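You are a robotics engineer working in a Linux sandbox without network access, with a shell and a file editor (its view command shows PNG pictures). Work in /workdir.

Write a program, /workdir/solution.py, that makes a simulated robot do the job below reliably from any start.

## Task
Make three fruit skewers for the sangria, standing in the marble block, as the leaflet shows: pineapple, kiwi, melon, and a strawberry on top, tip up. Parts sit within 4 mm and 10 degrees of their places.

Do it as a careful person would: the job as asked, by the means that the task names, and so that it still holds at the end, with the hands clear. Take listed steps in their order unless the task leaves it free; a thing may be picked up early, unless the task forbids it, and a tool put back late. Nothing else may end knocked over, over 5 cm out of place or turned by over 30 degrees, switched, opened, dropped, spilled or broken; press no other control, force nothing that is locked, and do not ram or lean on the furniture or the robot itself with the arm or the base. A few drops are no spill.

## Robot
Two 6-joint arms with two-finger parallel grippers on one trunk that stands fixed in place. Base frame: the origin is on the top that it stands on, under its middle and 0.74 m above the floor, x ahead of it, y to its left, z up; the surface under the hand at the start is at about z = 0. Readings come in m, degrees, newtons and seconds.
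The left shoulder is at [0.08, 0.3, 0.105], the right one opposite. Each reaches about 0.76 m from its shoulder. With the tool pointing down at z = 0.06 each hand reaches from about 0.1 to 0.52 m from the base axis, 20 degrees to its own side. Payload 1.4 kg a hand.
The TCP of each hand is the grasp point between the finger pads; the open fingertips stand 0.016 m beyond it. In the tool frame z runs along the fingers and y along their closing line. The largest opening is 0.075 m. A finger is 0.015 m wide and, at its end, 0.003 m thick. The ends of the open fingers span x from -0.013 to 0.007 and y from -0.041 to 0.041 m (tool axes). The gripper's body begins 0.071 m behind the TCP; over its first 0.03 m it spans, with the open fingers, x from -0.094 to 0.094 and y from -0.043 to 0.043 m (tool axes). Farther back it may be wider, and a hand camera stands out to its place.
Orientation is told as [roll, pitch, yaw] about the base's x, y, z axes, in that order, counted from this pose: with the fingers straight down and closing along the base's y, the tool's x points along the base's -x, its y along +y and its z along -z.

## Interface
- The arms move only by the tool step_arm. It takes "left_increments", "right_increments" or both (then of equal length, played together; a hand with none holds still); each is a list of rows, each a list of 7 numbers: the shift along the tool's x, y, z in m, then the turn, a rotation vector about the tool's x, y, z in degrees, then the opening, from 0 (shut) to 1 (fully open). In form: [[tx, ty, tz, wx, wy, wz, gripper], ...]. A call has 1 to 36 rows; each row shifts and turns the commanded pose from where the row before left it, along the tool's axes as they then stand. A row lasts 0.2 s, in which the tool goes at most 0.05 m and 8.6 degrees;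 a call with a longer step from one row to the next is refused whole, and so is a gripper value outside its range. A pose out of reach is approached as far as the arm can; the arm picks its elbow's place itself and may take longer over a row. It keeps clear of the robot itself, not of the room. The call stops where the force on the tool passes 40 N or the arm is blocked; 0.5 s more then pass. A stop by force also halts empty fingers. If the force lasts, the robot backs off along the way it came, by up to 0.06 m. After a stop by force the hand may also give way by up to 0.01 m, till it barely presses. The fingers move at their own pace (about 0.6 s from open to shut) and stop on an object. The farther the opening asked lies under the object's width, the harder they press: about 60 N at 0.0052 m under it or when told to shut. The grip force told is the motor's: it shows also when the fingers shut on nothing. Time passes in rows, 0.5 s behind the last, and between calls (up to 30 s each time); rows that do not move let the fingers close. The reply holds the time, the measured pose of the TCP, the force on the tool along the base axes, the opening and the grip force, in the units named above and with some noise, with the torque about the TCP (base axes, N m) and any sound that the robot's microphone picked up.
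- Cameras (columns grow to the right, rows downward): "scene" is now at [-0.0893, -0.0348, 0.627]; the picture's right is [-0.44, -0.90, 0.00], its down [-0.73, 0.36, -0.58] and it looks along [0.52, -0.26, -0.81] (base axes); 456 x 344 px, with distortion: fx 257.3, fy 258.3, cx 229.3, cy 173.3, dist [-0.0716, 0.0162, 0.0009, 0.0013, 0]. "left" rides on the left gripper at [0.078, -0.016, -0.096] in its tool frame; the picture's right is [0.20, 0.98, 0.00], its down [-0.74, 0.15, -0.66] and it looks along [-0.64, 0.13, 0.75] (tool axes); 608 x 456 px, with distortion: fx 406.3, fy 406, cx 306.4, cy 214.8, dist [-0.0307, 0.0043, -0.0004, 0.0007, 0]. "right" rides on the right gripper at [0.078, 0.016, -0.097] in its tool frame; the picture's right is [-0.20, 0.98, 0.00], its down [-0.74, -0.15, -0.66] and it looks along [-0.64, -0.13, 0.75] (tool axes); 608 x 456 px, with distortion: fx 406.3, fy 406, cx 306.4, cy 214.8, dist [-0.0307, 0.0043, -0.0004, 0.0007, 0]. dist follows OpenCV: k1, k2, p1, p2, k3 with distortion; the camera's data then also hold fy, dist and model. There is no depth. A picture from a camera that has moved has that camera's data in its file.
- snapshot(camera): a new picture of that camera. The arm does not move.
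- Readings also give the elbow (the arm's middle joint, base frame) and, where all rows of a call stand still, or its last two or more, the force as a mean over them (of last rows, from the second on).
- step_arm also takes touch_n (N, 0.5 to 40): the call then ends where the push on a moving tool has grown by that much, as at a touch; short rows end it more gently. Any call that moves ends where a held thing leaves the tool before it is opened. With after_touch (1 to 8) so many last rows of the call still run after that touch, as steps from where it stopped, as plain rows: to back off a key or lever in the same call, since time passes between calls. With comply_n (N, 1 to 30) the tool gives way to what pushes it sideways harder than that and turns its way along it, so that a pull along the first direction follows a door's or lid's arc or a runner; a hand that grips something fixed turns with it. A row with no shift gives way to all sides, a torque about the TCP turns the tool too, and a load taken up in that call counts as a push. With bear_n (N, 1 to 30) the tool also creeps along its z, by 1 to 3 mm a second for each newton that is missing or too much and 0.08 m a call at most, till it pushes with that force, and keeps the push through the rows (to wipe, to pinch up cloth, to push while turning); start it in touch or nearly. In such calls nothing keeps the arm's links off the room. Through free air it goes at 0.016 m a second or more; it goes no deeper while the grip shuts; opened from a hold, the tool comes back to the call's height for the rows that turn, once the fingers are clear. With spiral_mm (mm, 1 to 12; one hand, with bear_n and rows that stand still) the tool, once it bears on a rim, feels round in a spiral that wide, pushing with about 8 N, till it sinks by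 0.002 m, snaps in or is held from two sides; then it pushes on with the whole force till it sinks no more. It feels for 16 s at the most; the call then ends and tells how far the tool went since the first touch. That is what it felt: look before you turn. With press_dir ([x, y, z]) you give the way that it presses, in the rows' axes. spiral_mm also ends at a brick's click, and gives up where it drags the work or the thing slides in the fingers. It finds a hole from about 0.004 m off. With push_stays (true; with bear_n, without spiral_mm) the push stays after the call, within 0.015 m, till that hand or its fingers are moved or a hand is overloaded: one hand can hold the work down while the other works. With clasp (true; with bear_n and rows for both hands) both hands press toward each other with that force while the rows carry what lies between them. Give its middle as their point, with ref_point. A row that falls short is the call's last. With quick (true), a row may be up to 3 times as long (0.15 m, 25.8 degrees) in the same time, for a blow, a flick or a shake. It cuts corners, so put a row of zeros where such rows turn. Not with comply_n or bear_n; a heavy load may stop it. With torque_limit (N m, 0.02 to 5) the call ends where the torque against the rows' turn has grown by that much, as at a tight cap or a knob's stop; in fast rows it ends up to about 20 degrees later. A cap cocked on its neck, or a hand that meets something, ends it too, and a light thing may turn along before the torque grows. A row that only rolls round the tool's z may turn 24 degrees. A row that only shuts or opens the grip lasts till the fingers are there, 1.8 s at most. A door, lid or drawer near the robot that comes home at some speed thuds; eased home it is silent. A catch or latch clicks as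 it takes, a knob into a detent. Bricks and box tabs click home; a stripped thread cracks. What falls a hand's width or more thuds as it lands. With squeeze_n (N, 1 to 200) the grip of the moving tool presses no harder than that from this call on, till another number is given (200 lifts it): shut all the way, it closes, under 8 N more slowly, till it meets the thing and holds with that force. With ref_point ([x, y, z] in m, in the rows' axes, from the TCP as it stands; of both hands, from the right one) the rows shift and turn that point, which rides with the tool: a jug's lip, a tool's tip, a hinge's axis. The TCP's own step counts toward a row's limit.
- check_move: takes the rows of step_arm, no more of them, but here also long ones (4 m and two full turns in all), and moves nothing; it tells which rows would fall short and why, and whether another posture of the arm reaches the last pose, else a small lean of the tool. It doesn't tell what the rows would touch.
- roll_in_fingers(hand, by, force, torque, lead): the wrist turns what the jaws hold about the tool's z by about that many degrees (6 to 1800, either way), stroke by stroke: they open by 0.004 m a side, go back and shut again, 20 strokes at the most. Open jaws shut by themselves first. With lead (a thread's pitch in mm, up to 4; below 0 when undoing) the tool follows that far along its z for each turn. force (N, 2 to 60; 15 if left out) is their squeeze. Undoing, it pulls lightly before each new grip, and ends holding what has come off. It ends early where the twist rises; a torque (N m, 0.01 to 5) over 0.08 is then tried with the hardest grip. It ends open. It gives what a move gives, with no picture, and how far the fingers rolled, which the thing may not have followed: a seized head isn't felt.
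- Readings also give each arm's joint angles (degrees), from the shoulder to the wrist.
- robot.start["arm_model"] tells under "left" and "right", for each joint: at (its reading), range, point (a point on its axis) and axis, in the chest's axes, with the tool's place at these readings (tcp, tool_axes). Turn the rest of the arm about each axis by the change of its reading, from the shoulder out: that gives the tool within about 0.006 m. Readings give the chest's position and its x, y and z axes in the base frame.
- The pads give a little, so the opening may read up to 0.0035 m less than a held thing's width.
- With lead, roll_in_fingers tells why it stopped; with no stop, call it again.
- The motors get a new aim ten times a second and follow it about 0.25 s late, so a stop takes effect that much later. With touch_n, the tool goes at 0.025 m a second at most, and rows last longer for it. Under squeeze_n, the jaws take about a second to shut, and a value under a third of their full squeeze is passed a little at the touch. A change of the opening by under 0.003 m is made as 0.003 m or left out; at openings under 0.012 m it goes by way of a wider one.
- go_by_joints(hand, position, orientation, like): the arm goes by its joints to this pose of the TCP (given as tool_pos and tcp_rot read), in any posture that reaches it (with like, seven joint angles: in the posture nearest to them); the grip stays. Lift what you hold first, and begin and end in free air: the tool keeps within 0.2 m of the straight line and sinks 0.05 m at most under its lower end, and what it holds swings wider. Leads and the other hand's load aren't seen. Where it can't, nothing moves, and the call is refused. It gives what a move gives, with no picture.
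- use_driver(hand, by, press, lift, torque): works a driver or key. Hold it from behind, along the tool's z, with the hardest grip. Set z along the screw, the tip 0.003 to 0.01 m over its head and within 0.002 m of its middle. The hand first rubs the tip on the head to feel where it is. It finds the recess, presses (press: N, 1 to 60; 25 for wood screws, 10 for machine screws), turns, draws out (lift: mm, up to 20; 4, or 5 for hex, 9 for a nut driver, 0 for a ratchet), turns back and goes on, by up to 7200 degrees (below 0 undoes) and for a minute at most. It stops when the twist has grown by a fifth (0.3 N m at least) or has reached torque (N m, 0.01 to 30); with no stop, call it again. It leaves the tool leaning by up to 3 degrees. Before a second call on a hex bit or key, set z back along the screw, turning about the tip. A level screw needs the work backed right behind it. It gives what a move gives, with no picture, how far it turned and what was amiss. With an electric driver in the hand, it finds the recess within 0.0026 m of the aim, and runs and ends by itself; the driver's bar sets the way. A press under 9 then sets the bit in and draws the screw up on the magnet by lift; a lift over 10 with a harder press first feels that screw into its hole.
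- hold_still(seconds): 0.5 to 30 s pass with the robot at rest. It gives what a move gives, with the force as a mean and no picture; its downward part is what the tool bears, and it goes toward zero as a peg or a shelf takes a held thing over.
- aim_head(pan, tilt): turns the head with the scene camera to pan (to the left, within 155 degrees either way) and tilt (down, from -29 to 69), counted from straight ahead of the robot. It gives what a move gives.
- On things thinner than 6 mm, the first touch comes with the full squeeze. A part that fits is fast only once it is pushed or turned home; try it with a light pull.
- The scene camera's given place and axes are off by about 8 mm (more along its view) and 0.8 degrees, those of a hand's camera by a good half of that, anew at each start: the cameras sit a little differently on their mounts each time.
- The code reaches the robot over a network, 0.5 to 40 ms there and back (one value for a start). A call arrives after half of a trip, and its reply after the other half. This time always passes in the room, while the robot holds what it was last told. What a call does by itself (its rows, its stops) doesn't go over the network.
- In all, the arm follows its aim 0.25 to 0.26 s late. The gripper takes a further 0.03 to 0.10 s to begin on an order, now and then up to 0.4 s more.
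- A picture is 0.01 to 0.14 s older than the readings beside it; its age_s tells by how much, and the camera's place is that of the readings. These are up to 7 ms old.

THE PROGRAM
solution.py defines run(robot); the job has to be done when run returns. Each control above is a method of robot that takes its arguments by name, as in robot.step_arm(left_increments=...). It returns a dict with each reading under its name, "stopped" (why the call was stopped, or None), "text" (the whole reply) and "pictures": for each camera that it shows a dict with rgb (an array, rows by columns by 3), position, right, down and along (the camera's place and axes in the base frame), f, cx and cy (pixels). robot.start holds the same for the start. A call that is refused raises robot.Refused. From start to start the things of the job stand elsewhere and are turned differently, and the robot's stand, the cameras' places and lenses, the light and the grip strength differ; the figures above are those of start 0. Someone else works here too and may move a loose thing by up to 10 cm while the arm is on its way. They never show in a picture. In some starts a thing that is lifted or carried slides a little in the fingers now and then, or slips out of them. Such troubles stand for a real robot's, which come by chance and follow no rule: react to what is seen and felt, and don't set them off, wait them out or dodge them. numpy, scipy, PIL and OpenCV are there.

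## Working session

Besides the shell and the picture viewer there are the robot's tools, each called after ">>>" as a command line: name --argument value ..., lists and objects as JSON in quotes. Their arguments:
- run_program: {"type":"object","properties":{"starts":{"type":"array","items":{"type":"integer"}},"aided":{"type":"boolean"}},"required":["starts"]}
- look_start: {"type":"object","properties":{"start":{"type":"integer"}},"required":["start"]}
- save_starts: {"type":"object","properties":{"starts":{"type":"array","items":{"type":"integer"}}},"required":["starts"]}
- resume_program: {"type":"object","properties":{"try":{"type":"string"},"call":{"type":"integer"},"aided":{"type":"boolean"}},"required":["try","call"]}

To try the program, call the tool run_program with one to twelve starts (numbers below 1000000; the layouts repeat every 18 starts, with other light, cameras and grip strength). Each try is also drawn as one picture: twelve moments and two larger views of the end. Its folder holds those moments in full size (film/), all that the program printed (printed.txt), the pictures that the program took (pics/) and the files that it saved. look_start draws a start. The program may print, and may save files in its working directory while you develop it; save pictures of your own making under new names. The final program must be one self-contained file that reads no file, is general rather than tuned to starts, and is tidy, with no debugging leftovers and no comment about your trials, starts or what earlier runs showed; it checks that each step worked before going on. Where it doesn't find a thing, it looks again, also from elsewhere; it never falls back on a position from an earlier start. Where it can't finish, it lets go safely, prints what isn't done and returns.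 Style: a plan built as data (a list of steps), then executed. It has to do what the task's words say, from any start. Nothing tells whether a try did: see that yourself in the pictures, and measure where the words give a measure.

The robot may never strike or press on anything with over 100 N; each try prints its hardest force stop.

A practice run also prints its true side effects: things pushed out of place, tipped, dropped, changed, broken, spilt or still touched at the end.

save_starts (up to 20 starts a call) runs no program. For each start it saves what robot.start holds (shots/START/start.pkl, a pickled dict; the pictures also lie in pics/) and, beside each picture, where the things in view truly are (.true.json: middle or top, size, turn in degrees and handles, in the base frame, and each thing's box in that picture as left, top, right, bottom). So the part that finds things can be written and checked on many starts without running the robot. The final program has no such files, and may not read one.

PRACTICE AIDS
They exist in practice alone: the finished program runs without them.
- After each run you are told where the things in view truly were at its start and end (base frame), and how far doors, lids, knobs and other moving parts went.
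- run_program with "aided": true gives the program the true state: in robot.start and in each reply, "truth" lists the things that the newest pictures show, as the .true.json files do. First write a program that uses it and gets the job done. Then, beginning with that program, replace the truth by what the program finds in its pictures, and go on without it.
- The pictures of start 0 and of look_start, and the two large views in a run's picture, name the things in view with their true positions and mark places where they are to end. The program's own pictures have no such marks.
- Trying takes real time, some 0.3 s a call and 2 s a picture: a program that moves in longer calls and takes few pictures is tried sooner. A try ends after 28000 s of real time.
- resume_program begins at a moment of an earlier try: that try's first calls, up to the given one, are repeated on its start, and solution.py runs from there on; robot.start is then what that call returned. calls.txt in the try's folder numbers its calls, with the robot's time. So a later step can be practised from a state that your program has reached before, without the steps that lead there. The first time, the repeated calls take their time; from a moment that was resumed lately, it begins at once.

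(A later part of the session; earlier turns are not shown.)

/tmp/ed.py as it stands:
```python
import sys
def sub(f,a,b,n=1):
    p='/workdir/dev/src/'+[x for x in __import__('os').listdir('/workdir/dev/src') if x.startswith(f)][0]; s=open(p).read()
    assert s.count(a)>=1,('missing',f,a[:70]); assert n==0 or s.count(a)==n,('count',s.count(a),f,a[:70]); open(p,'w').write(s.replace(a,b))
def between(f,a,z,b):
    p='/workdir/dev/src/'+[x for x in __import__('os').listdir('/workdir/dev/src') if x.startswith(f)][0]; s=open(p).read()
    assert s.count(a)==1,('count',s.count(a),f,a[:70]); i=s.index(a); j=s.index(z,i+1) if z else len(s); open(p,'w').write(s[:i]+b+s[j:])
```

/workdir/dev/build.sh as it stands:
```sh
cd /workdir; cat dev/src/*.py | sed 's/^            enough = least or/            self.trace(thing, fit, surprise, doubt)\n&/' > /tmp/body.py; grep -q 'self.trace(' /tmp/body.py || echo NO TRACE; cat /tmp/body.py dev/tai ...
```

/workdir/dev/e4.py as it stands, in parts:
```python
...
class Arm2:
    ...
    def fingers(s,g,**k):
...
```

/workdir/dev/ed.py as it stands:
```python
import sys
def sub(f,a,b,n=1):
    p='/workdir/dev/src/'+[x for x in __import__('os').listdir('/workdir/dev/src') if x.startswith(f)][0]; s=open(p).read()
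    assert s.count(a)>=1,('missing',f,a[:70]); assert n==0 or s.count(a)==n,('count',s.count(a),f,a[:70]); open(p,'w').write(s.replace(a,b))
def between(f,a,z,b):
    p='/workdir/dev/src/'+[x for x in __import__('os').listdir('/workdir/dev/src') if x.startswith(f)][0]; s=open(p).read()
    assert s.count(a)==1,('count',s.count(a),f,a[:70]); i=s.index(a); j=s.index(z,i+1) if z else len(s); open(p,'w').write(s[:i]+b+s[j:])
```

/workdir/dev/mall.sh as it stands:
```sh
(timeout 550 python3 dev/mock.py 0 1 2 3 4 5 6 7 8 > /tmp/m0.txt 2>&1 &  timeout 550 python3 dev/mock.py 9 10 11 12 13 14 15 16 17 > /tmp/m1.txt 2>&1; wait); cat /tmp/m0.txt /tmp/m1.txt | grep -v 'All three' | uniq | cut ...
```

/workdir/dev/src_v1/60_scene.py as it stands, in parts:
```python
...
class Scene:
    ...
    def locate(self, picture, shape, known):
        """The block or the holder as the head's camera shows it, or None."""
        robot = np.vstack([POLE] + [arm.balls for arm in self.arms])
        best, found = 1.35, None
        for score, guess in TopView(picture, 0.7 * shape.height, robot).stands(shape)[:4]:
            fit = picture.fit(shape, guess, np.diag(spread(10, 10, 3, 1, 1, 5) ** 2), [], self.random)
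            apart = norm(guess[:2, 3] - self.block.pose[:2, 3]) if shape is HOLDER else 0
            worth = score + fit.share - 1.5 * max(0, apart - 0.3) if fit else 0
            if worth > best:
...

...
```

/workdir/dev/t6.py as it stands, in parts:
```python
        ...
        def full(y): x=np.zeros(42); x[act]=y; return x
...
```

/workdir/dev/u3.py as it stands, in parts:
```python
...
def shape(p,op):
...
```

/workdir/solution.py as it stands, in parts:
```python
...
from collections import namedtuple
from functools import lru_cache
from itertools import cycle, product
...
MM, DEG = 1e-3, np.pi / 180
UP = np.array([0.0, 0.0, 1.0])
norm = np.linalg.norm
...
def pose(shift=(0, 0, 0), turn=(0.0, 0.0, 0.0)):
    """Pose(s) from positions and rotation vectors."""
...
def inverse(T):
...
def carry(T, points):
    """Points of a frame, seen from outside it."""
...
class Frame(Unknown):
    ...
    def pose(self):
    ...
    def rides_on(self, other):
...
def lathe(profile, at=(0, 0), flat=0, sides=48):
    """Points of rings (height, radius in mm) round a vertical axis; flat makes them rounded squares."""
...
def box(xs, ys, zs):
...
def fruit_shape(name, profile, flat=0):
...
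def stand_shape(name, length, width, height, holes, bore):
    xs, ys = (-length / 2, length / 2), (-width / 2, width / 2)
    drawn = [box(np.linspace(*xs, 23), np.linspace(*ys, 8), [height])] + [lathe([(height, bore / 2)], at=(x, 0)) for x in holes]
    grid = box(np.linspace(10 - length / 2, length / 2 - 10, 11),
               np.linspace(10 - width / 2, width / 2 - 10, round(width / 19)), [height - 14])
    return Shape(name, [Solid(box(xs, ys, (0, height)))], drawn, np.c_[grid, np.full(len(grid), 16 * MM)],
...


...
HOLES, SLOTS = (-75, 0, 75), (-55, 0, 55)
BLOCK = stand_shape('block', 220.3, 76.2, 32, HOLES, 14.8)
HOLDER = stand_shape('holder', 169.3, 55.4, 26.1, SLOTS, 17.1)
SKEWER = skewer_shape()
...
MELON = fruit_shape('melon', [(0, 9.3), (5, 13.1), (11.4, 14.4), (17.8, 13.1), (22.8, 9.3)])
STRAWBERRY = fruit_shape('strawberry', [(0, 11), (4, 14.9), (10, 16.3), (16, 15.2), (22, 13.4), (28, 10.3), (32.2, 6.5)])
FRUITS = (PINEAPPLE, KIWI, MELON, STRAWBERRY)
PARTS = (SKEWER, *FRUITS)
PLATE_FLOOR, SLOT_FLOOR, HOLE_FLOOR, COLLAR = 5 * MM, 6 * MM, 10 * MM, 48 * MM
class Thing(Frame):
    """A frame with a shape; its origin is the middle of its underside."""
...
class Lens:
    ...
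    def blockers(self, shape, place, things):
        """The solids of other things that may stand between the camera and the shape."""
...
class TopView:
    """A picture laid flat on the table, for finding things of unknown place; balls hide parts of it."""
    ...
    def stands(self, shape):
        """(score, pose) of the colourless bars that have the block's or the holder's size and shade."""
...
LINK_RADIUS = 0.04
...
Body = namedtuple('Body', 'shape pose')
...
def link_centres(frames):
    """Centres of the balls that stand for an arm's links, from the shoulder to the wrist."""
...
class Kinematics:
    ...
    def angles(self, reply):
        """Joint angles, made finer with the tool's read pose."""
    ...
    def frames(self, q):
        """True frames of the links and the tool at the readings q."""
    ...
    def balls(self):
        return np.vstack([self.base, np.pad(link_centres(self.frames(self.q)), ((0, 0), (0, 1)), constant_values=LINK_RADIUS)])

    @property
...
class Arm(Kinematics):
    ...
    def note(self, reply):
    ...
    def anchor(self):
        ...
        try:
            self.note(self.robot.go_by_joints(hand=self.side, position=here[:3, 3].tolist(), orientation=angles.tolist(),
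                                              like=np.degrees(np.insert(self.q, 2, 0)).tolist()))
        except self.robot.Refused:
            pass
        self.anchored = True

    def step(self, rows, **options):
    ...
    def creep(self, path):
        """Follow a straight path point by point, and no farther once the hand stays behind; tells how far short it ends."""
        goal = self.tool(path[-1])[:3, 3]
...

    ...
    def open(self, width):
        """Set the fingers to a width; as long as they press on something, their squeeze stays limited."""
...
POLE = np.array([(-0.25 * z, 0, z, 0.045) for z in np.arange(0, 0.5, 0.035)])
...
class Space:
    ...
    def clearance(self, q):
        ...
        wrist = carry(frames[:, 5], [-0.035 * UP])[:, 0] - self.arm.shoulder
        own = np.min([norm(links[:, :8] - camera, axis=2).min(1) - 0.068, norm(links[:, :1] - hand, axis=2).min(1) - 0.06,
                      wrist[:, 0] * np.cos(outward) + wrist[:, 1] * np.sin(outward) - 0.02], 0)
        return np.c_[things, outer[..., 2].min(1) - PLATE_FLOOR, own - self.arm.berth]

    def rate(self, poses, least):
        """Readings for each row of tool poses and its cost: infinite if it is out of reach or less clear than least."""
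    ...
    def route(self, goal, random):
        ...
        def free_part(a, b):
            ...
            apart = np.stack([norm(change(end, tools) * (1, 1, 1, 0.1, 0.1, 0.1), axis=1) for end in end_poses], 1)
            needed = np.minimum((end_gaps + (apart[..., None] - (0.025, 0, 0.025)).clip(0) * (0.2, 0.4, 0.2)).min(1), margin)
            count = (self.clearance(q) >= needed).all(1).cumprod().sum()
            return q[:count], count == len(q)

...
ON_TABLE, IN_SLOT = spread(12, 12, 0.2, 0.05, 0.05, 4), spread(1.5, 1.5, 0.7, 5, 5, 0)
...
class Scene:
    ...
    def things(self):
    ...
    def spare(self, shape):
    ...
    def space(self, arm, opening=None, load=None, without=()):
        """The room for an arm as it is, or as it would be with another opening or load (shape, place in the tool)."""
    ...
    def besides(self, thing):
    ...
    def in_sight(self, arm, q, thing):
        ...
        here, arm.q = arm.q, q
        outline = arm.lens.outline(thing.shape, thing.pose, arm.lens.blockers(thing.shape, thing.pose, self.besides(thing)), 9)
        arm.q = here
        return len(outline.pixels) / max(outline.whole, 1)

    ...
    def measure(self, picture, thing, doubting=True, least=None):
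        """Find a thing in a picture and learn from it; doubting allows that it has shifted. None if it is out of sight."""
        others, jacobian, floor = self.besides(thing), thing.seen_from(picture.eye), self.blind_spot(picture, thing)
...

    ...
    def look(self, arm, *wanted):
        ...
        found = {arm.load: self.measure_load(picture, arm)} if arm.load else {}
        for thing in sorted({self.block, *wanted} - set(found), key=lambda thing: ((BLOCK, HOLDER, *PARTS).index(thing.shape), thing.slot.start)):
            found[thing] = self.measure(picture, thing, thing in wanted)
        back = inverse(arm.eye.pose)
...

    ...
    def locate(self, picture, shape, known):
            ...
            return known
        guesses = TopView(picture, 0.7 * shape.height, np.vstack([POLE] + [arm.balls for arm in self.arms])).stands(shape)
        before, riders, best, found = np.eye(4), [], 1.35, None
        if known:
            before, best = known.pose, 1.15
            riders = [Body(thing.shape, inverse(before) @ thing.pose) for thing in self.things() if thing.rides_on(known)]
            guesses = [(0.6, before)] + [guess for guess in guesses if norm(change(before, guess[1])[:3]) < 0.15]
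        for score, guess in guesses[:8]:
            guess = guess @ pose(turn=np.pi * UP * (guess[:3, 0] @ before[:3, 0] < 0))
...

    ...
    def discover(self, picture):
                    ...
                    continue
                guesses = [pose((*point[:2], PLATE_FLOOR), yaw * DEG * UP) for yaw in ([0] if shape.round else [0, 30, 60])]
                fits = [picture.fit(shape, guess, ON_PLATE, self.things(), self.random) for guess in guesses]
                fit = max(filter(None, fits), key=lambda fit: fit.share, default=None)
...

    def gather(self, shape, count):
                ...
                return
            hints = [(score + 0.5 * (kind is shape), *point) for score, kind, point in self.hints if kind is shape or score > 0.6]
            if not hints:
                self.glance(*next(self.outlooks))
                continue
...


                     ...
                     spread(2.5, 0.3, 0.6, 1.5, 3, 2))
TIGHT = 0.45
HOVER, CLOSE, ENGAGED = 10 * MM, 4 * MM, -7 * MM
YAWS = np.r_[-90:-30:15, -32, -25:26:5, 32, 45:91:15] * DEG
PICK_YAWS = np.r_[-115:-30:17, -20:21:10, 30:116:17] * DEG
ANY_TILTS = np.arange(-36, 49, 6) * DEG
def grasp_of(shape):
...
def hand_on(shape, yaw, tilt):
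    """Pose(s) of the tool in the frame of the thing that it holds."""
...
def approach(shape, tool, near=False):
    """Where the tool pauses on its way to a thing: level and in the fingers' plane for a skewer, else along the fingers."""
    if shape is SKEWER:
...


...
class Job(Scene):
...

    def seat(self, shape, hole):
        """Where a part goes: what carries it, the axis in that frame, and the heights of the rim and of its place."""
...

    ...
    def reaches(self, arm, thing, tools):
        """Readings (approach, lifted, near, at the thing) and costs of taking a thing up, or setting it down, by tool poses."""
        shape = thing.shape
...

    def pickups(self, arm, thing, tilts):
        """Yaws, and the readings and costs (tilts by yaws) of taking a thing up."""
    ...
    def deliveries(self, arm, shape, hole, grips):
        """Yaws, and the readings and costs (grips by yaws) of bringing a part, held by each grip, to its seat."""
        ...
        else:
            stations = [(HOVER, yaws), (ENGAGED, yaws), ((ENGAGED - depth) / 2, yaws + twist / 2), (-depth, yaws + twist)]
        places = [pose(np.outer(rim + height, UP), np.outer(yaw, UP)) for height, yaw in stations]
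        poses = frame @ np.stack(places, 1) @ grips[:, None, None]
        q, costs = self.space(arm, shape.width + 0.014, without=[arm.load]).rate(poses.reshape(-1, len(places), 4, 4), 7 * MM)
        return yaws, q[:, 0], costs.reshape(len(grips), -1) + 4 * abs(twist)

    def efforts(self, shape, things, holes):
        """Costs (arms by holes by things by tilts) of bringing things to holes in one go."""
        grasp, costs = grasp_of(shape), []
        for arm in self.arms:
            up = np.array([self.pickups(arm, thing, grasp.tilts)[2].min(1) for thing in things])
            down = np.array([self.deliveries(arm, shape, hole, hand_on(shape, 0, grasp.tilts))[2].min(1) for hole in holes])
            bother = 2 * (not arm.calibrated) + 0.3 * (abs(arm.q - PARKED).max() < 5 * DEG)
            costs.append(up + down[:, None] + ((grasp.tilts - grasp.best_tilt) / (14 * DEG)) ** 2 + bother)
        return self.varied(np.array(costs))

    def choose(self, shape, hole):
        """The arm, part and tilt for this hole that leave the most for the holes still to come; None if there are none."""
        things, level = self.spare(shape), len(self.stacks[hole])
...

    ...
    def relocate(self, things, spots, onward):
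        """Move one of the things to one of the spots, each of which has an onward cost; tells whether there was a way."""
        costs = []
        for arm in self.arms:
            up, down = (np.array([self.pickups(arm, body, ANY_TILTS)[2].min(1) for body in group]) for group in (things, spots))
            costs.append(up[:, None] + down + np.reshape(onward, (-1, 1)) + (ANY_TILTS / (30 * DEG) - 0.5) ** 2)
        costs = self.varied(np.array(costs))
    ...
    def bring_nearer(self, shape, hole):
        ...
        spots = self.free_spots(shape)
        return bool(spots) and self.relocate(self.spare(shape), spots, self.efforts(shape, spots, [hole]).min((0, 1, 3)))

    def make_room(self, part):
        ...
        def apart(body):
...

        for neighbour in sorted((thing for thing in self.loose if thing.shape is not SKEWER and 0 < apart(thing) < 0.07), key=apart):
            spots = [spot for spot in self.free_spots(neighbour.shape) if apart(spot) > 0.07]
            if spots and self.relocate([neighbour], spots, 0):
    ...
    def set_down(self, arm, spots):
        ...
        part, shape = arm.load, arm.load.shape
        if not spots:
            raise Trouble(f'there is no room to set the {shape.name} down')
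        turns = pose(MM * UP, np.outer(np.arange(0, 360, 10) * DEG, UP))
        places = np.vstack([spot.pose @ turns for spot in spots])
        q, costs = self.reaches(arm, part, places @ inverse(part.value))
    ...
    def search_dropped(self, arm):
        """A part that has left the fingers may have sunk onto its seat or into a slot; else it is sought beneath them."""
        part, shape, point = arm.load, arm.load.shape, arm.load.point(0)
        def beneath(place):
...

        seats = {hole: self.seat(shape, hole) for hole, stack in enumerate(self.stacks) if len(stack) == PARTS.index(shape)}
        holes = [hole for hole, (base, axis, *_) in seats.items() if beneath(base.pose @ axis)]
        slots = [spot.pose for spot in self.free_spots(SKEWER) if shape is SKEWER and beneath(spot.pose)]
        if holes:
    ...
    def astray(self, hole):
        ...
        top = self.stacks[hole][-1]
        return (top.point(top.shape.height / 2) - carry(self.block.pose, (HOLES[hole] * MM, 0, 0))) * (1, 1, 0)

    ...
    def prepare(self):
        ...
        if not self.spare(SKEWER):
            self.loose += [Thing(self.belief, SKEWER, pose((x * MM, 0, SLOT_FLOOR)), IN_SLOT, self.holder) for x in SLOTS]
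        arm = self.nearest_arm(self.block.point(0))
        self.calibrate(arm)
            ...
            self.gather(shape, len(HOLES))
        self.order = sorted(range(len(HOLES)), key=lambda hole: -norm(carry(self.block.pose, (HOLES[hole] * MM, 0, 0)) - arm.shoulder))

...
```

```bash
cd /workdir && python3 - <<'E'
exec(open('/workdir/dev/ed.py').read())
sub('20','''    drawn = [box(np.linspace(*xs, 23), np.linspace(*ys, 8), [height])] + [lathe([(height, bore / 2)], at=(x, 0)) for x in holes]
''','''    drawn = [box(np.linspace(*xs, 23), np.linspace(*ys, 8), [height])]
    drawn += [lathe([(height, bore / 2)], at=(x, 0)) for x in holes]
''')
sub('20','''fruit_shape('strawberry', [(0, 11), (4, 14.9), (10, 16.3), (16, 15.2), (22, 13.4), (28, 10.3), (32.2, 6.5)])''',
'''fruit_shape('strawberry', [(0, 11), (4, 14.9), (10, 16.3), (16, 15.2), (22, 13.4), (28, 10.3),
                                        (32.2, 6.5)])''')
sub('40','''        return np.vstack([self.base, np.pad(link_centres(self.frames(self.q)), ((0, 0), (0, 1)), constant_values=LINK_RADIUS)])
''','''        centres = link_centres(self.frames(self.q))
        return np.vstack([self.base, np.c_[centres, np.full(len(centres), LINK_RADIUS)]])
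''')
sub('40','''        try:
            self.note(self.robot.go_by_joints(hand=self.side, position=here[:3, 3].tolist(), orientation=angles.tolist(),
                                              like=np.degrees(np.insert(self.q, 2, 0)).tolist()))
        except self.robot.Refused:
            pass
''','''        with suppress(self.robot.Refused):
            self.note(self.robot.go_by_joints(hand=self.side, position=here[:3, 3].tolist(),
                                              orientation=angles.tolist(),
                                              like=np.degrees(np.insert(self.q, 2, 0)).tolist()))
''')
sub('00','''from functools import''','''from contextlib import suppress
from functools import''')
sub('40','''"""Follow a straight path point by point, and no farther once the hand stays behind; tells how far short it ends."""''',
'''"""Follow a straight path point by point until the hand stays behind; tells how far short it ends."""''')
sub('50','''        own = np.min([norm(links[:, :8] - camera, axis=2).min(1) - 0.068, norm(links[:, :1] - hand, axis=2).min(1) - 0.06,
''','''        own = np.min([norm(links[:, :8] - camera, axis=2).min(1) - 0.068,
                      norm(links[:, :1] - hand, axis=2).min(1) - 0.06,
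''')
sub('50','''            needed = np.minimum((end_gaps + (apart[..., None] - (0.025, 0, 0.025)).clip(0) * (0.2, 0.4, 0.2)).min(1), margin)
''','''            growth = (apart[..., None] - (0.025, 0, 0.025)).clip(0) * (0.2, 0.4, 0.2)
            needed = np.minimum((end_gaps + growth).min(1), margin)
''')
sub('60','''        outline = arm.lens.outline(thing.shape, thing.pose, arm.lens.blockers(thing.shape, thing.pose, self.besides(thing)), 9)
''','''        blockers = arm.lens.blockers(thing.shape, thing.pose, self.besides(thing))
        outline = arm.lens.outline(thing.shape, thing.pose, blockers, 9)
''')
sub('60','''"""Find a thing in a picture and learn from it; doubting allows that it has shifted. None if it is out of sight."""''',
'''"""Find a thing in a picture and learn from it; doubting allows that it has shifted. None if it is hidden."""''')
sub('60','''        for thing in sorted({self.block, *wanted} - set(found), key=lambda thing: ((BLOCK, HOLDER, *PARTS).index(thing.shape), thing.slot.start)):
''','''        sought = [thing for thing in dict.fromkeys([self.block, *wanted]) if thing not in found]
        for thing in sorted(sought, key=lambda thing: (BLOCK, HOLDER, *PARTS).index(thing.shape)):
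''')
sub('60','''        guesses = TopView(picture, 0.7 * shape.height, np.vstack([POLE] + [arm.balls for arm in self.arms])).stands(shape)
''','''        robot = np.vstack([POLE] + [arm.balls for arm in self.arms])
        guesses = TopView(picture, 0.7 * shape.height, robot).stands(shape)
''')
sub('60','''            riders = [Body(thing.shape, inverse(before) @ thing.pose) for thing in self.things() if thing.rides_on(known)]
''','''            riders = [Body(thing.shape, inverse(before) @ thing.pose)
                      for thing in self.things() if thing.rides_on(known)]
''')
sub('60','''                guesses = [pose((*point[:2], PLATE_FLOOR), yaw * DEG * UP) for yaw in ([0] if shape.round else [0, 30, 60])]
''','''                yaws = np.radians([0] if shape.round else [0, 30, 60])
                guesses = [pose((*point[:2], PLATE_FLOOR), yaw * UP) for yaw in yaws]
''')
sub('60','''            hints = [(score + 0.5 * (kind is shape), *point) for score, kind, point in self.hints if kind is shape or score > 0.6]
''','''            hints = [(score + 0.5 * (kind is shape), *point)
                     for score, kind, point in self.hints if kind is shape or score > 0.6]
''')
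sub('70','''"""Where the tool pauses on its way to a thing: level and in the fingers' plane for a skewer, else along the fingers."""''',
'''"""Where the tool pauses on its way to a thing: level with a skewer, else back along the fingers."""''')
sub('70','''"""Readings (approach, lifted, near, at the thing) and costs of taking a thing up, or setting it down, by tool poses."""''',
'''"""Readings (approach, lifted, near, there) and costs of taking a thing up or setting it down, by tool pose."""''')
sub('70','''            stations = [(HOVER, yaws), (ENGAGED, yaws), ((ENGAGED - depth) / 2, yaws + twist / 2), (-depth, yaws + twist)]
''','''            stations = [(HOVER, yaws), (ENGAGED, yaws),
                        ((ENGAGED - depth) / 2, yaws + twist / 2), (-depth, yaws + twist)]
''')
sub('70','''        q, costs = self.space(arm, shape.width + 0.014, without=[arm.load]).rate(poses.reshape(-1, len(places), 4, 4), 7 * MM)
''','''        space = self.space(arm, shape.width + LETTING_GO, without=[arm.load])
        q, costs = space.rate(poses.reshape(-1, len(places), 4, 4), 7 * MM)
''')
sub('70','''shape.width + 0.014''','''shape.width + LETTING_GO''',0)
sub('70','''TIGHT = 0.45
''','''TIGHT = 0.45  # share of the usual finger spread and clearance that has to do where fruit stands close together
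LETTING_GO = 14 * MM  # the fingers open by so much more than a seated part is wide
''')
sub('70','''HOVER, CLOSE, ENGAGED = 10 * MM, 4 * MM, -7 * MM
''','''HOVER, CLOSE, ENGAGED = 10 * MM, 4 * MM, -7 * MM  # heights of a part over the rim or tip that takes it
''')
sub('70','''        grasp, costs = grasp_of(shape), []
        for arm in self.arms:
            up = np.array([self.pickups(arm, thing, grasp.tilts)[2].min(1) for thing in things])
            down = np.array([self.deliveries(arm, shape, hole, hand_on(shape, 0, grasp.tilts))[2].min(1) for hole in holes])
''','''        grasp, costs = grasp_of(shape), []
        grips = hand_on(shape, 0, grasp.tilts)
        for arm in self.arms:
            up = np.array([self.pickups(arm, thing, grasp.tilts)[2].min(1) for thing in things])
            down = np.array([self.deliveries(arm, shape, hole, grips)[2].min(1) for hole in holes])
''')
sub('70','''"""The arm, part and tilt for this hole that leave the most for the holes still to come; None if there are none."""''',
'''"""The arm, part and tilt for this hole that leave the most for the holes still to come, or None."""''')
sub('70','''"""Move one of the things to one of the spots, each of which has an onward cost; tells whether there was a way."""''',
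'''"""Move one of the things to one of the spots, each with its onward cost; tells whether there was a way."""''')
sub('70','''            up, down = (np.array([self.pickups(arm, body, ANY_TILTS)[2].min(1) for body in group]) for group in (things, spots))
''','''            up = np.array([self.pickups(arm, thing, ANY_TILTS)[2].min(1) for thing in things])
            down = np.array([self.pickups(arm, spot, ANY_TILTS)[2].min(1) for spot in spots])
''')
sub('70','''        return bool(spots) and self.relocate(self.spare(shape), spots, self.efforts(shape, spots, [hole]).min((0, 1, 3)))
''','''        if not spots:
            return False
        return self.relocate(self.spare(shape), spots, self.efforts(shape, spots, [hole]).min((0, 1, 3)))
''')
sub('70','''        for neighbour in sorted((thing for thing in self.loose if thing.shape is not SKEWER and 0 < apart(thing) < 0.07), key=apart):
''','''        neighbours = [thing for thing in self.loose if thing.shape is not SKEWER and 0 < apart(thing) < 0.07]
        for neighbour in sorted(neighbours, key=apart):
''')
sub('70','''"""A part that has left the fingers may have sunk onto its seat or into a slot; else it is sought beneath them."""''',
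'''"""A part that has left the fingers may have sunk onto its seat or into a slot; else it is sought below."""''')
sub('70','''        seats = {hole: self.seat(shape, hole) for hole, stack in enumerate(self.stacks) if len(stack) == PARTS.index(shape)}
        holes = [hole for hole, (base, axis, *_) in seats.items() if beneath(base.pose @ axis)]
''','''        holes = [hole for hole, stack in enumerate(self.stacks)
                 if len(stack) == PARTS.index(shape) and beneath(self.hole_pose(hole))]
''')
sub('70','''            self.loose += [Thing(self.belief, SKEWER, pose((x * MM, 0, SLOT_FLOOR)), IN_SLOT, self.holder) for x in SLOTS]
''','''            places = [pose((x * MM, 0, SLOT_FLOOR)) for x in SLOTS]
            self.loose += [Thing(self.belief, SKEWER, place, IN_SLOT, self.holder) for place in places]
''')
sub('70','''key=lambda hole: -norm(carry(self.block.pose, (HOLES[hole] * MM, 0, 0)) - arm.shoulder))''','''key=lambda hole: -norm(self.hole_pose(hole)[:3, 3] - arm.shoulder))''')
sub('70','''- carry(self.block.pose, (HOLES[hole] * MM, 0, 0))) * (1, 1, 0)''','''- self.hole_pose(hole)[:3, 3]) * (1, 1, 0)''')
sub('70','''    def seat(self, shape, hole):''','''    def hole_pose(self, hole):
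        return self.block.pose @ pose((HOLES[hole] * MM, 0, 0))

    def seat(self, shape, hole):''')
E
cat dev/src/*.py | awk 'length>120{print NR": "length": "$0}'; bash dev/build.sh && bash dev/mall.sh 2>&1 | tail -20 | cut -c1-40 | tr '\n' ';'; bash dev/build.sh; grep -c trace solution.py
```

```text
0 calls 292 pics 106 rows 1907 41s Rsk13;1 calls 295 pics 106 rows 2174 31s Rsk13;2 calls 292 pics 106 rows 2075 35s Rsk13;3 calls 311 pics 112 rows 2381 43s Lsk23;4 calls 293 pics 106 rows 2215 37s Rsk13;5 calls 292 pics 106 rows 1979 45s Rsk13;6 calls 296 pics 106 rows 2233 40s Rsk13;7 calls 292 pics 106 rows 2030 42s Rsk13;8 calls 292 pics 106 rows 2041 32s Rsk13;9 calls 349 pics 115 rows 2792 45s Rsk23;10 calls 291 pics 106 rows 2014 32s Rsk1;11 calls 291 pics 106 rows 2053 34s Rsk1;12 calls 306 pics 112 rows 2205 43s Rsk1;13 calls 293 pics 106 rows 2074 38s Rsk1;14 calls 293 pics 106 rows 2047 42s Lsk1;15 calls 295 pics 106 rows 2156 35s Rsk1;16 calls 294 pics 106 rows 2203 38s Rsk1;17 calls 292 pics 106 rows 2132 34s Rsk1;8
```

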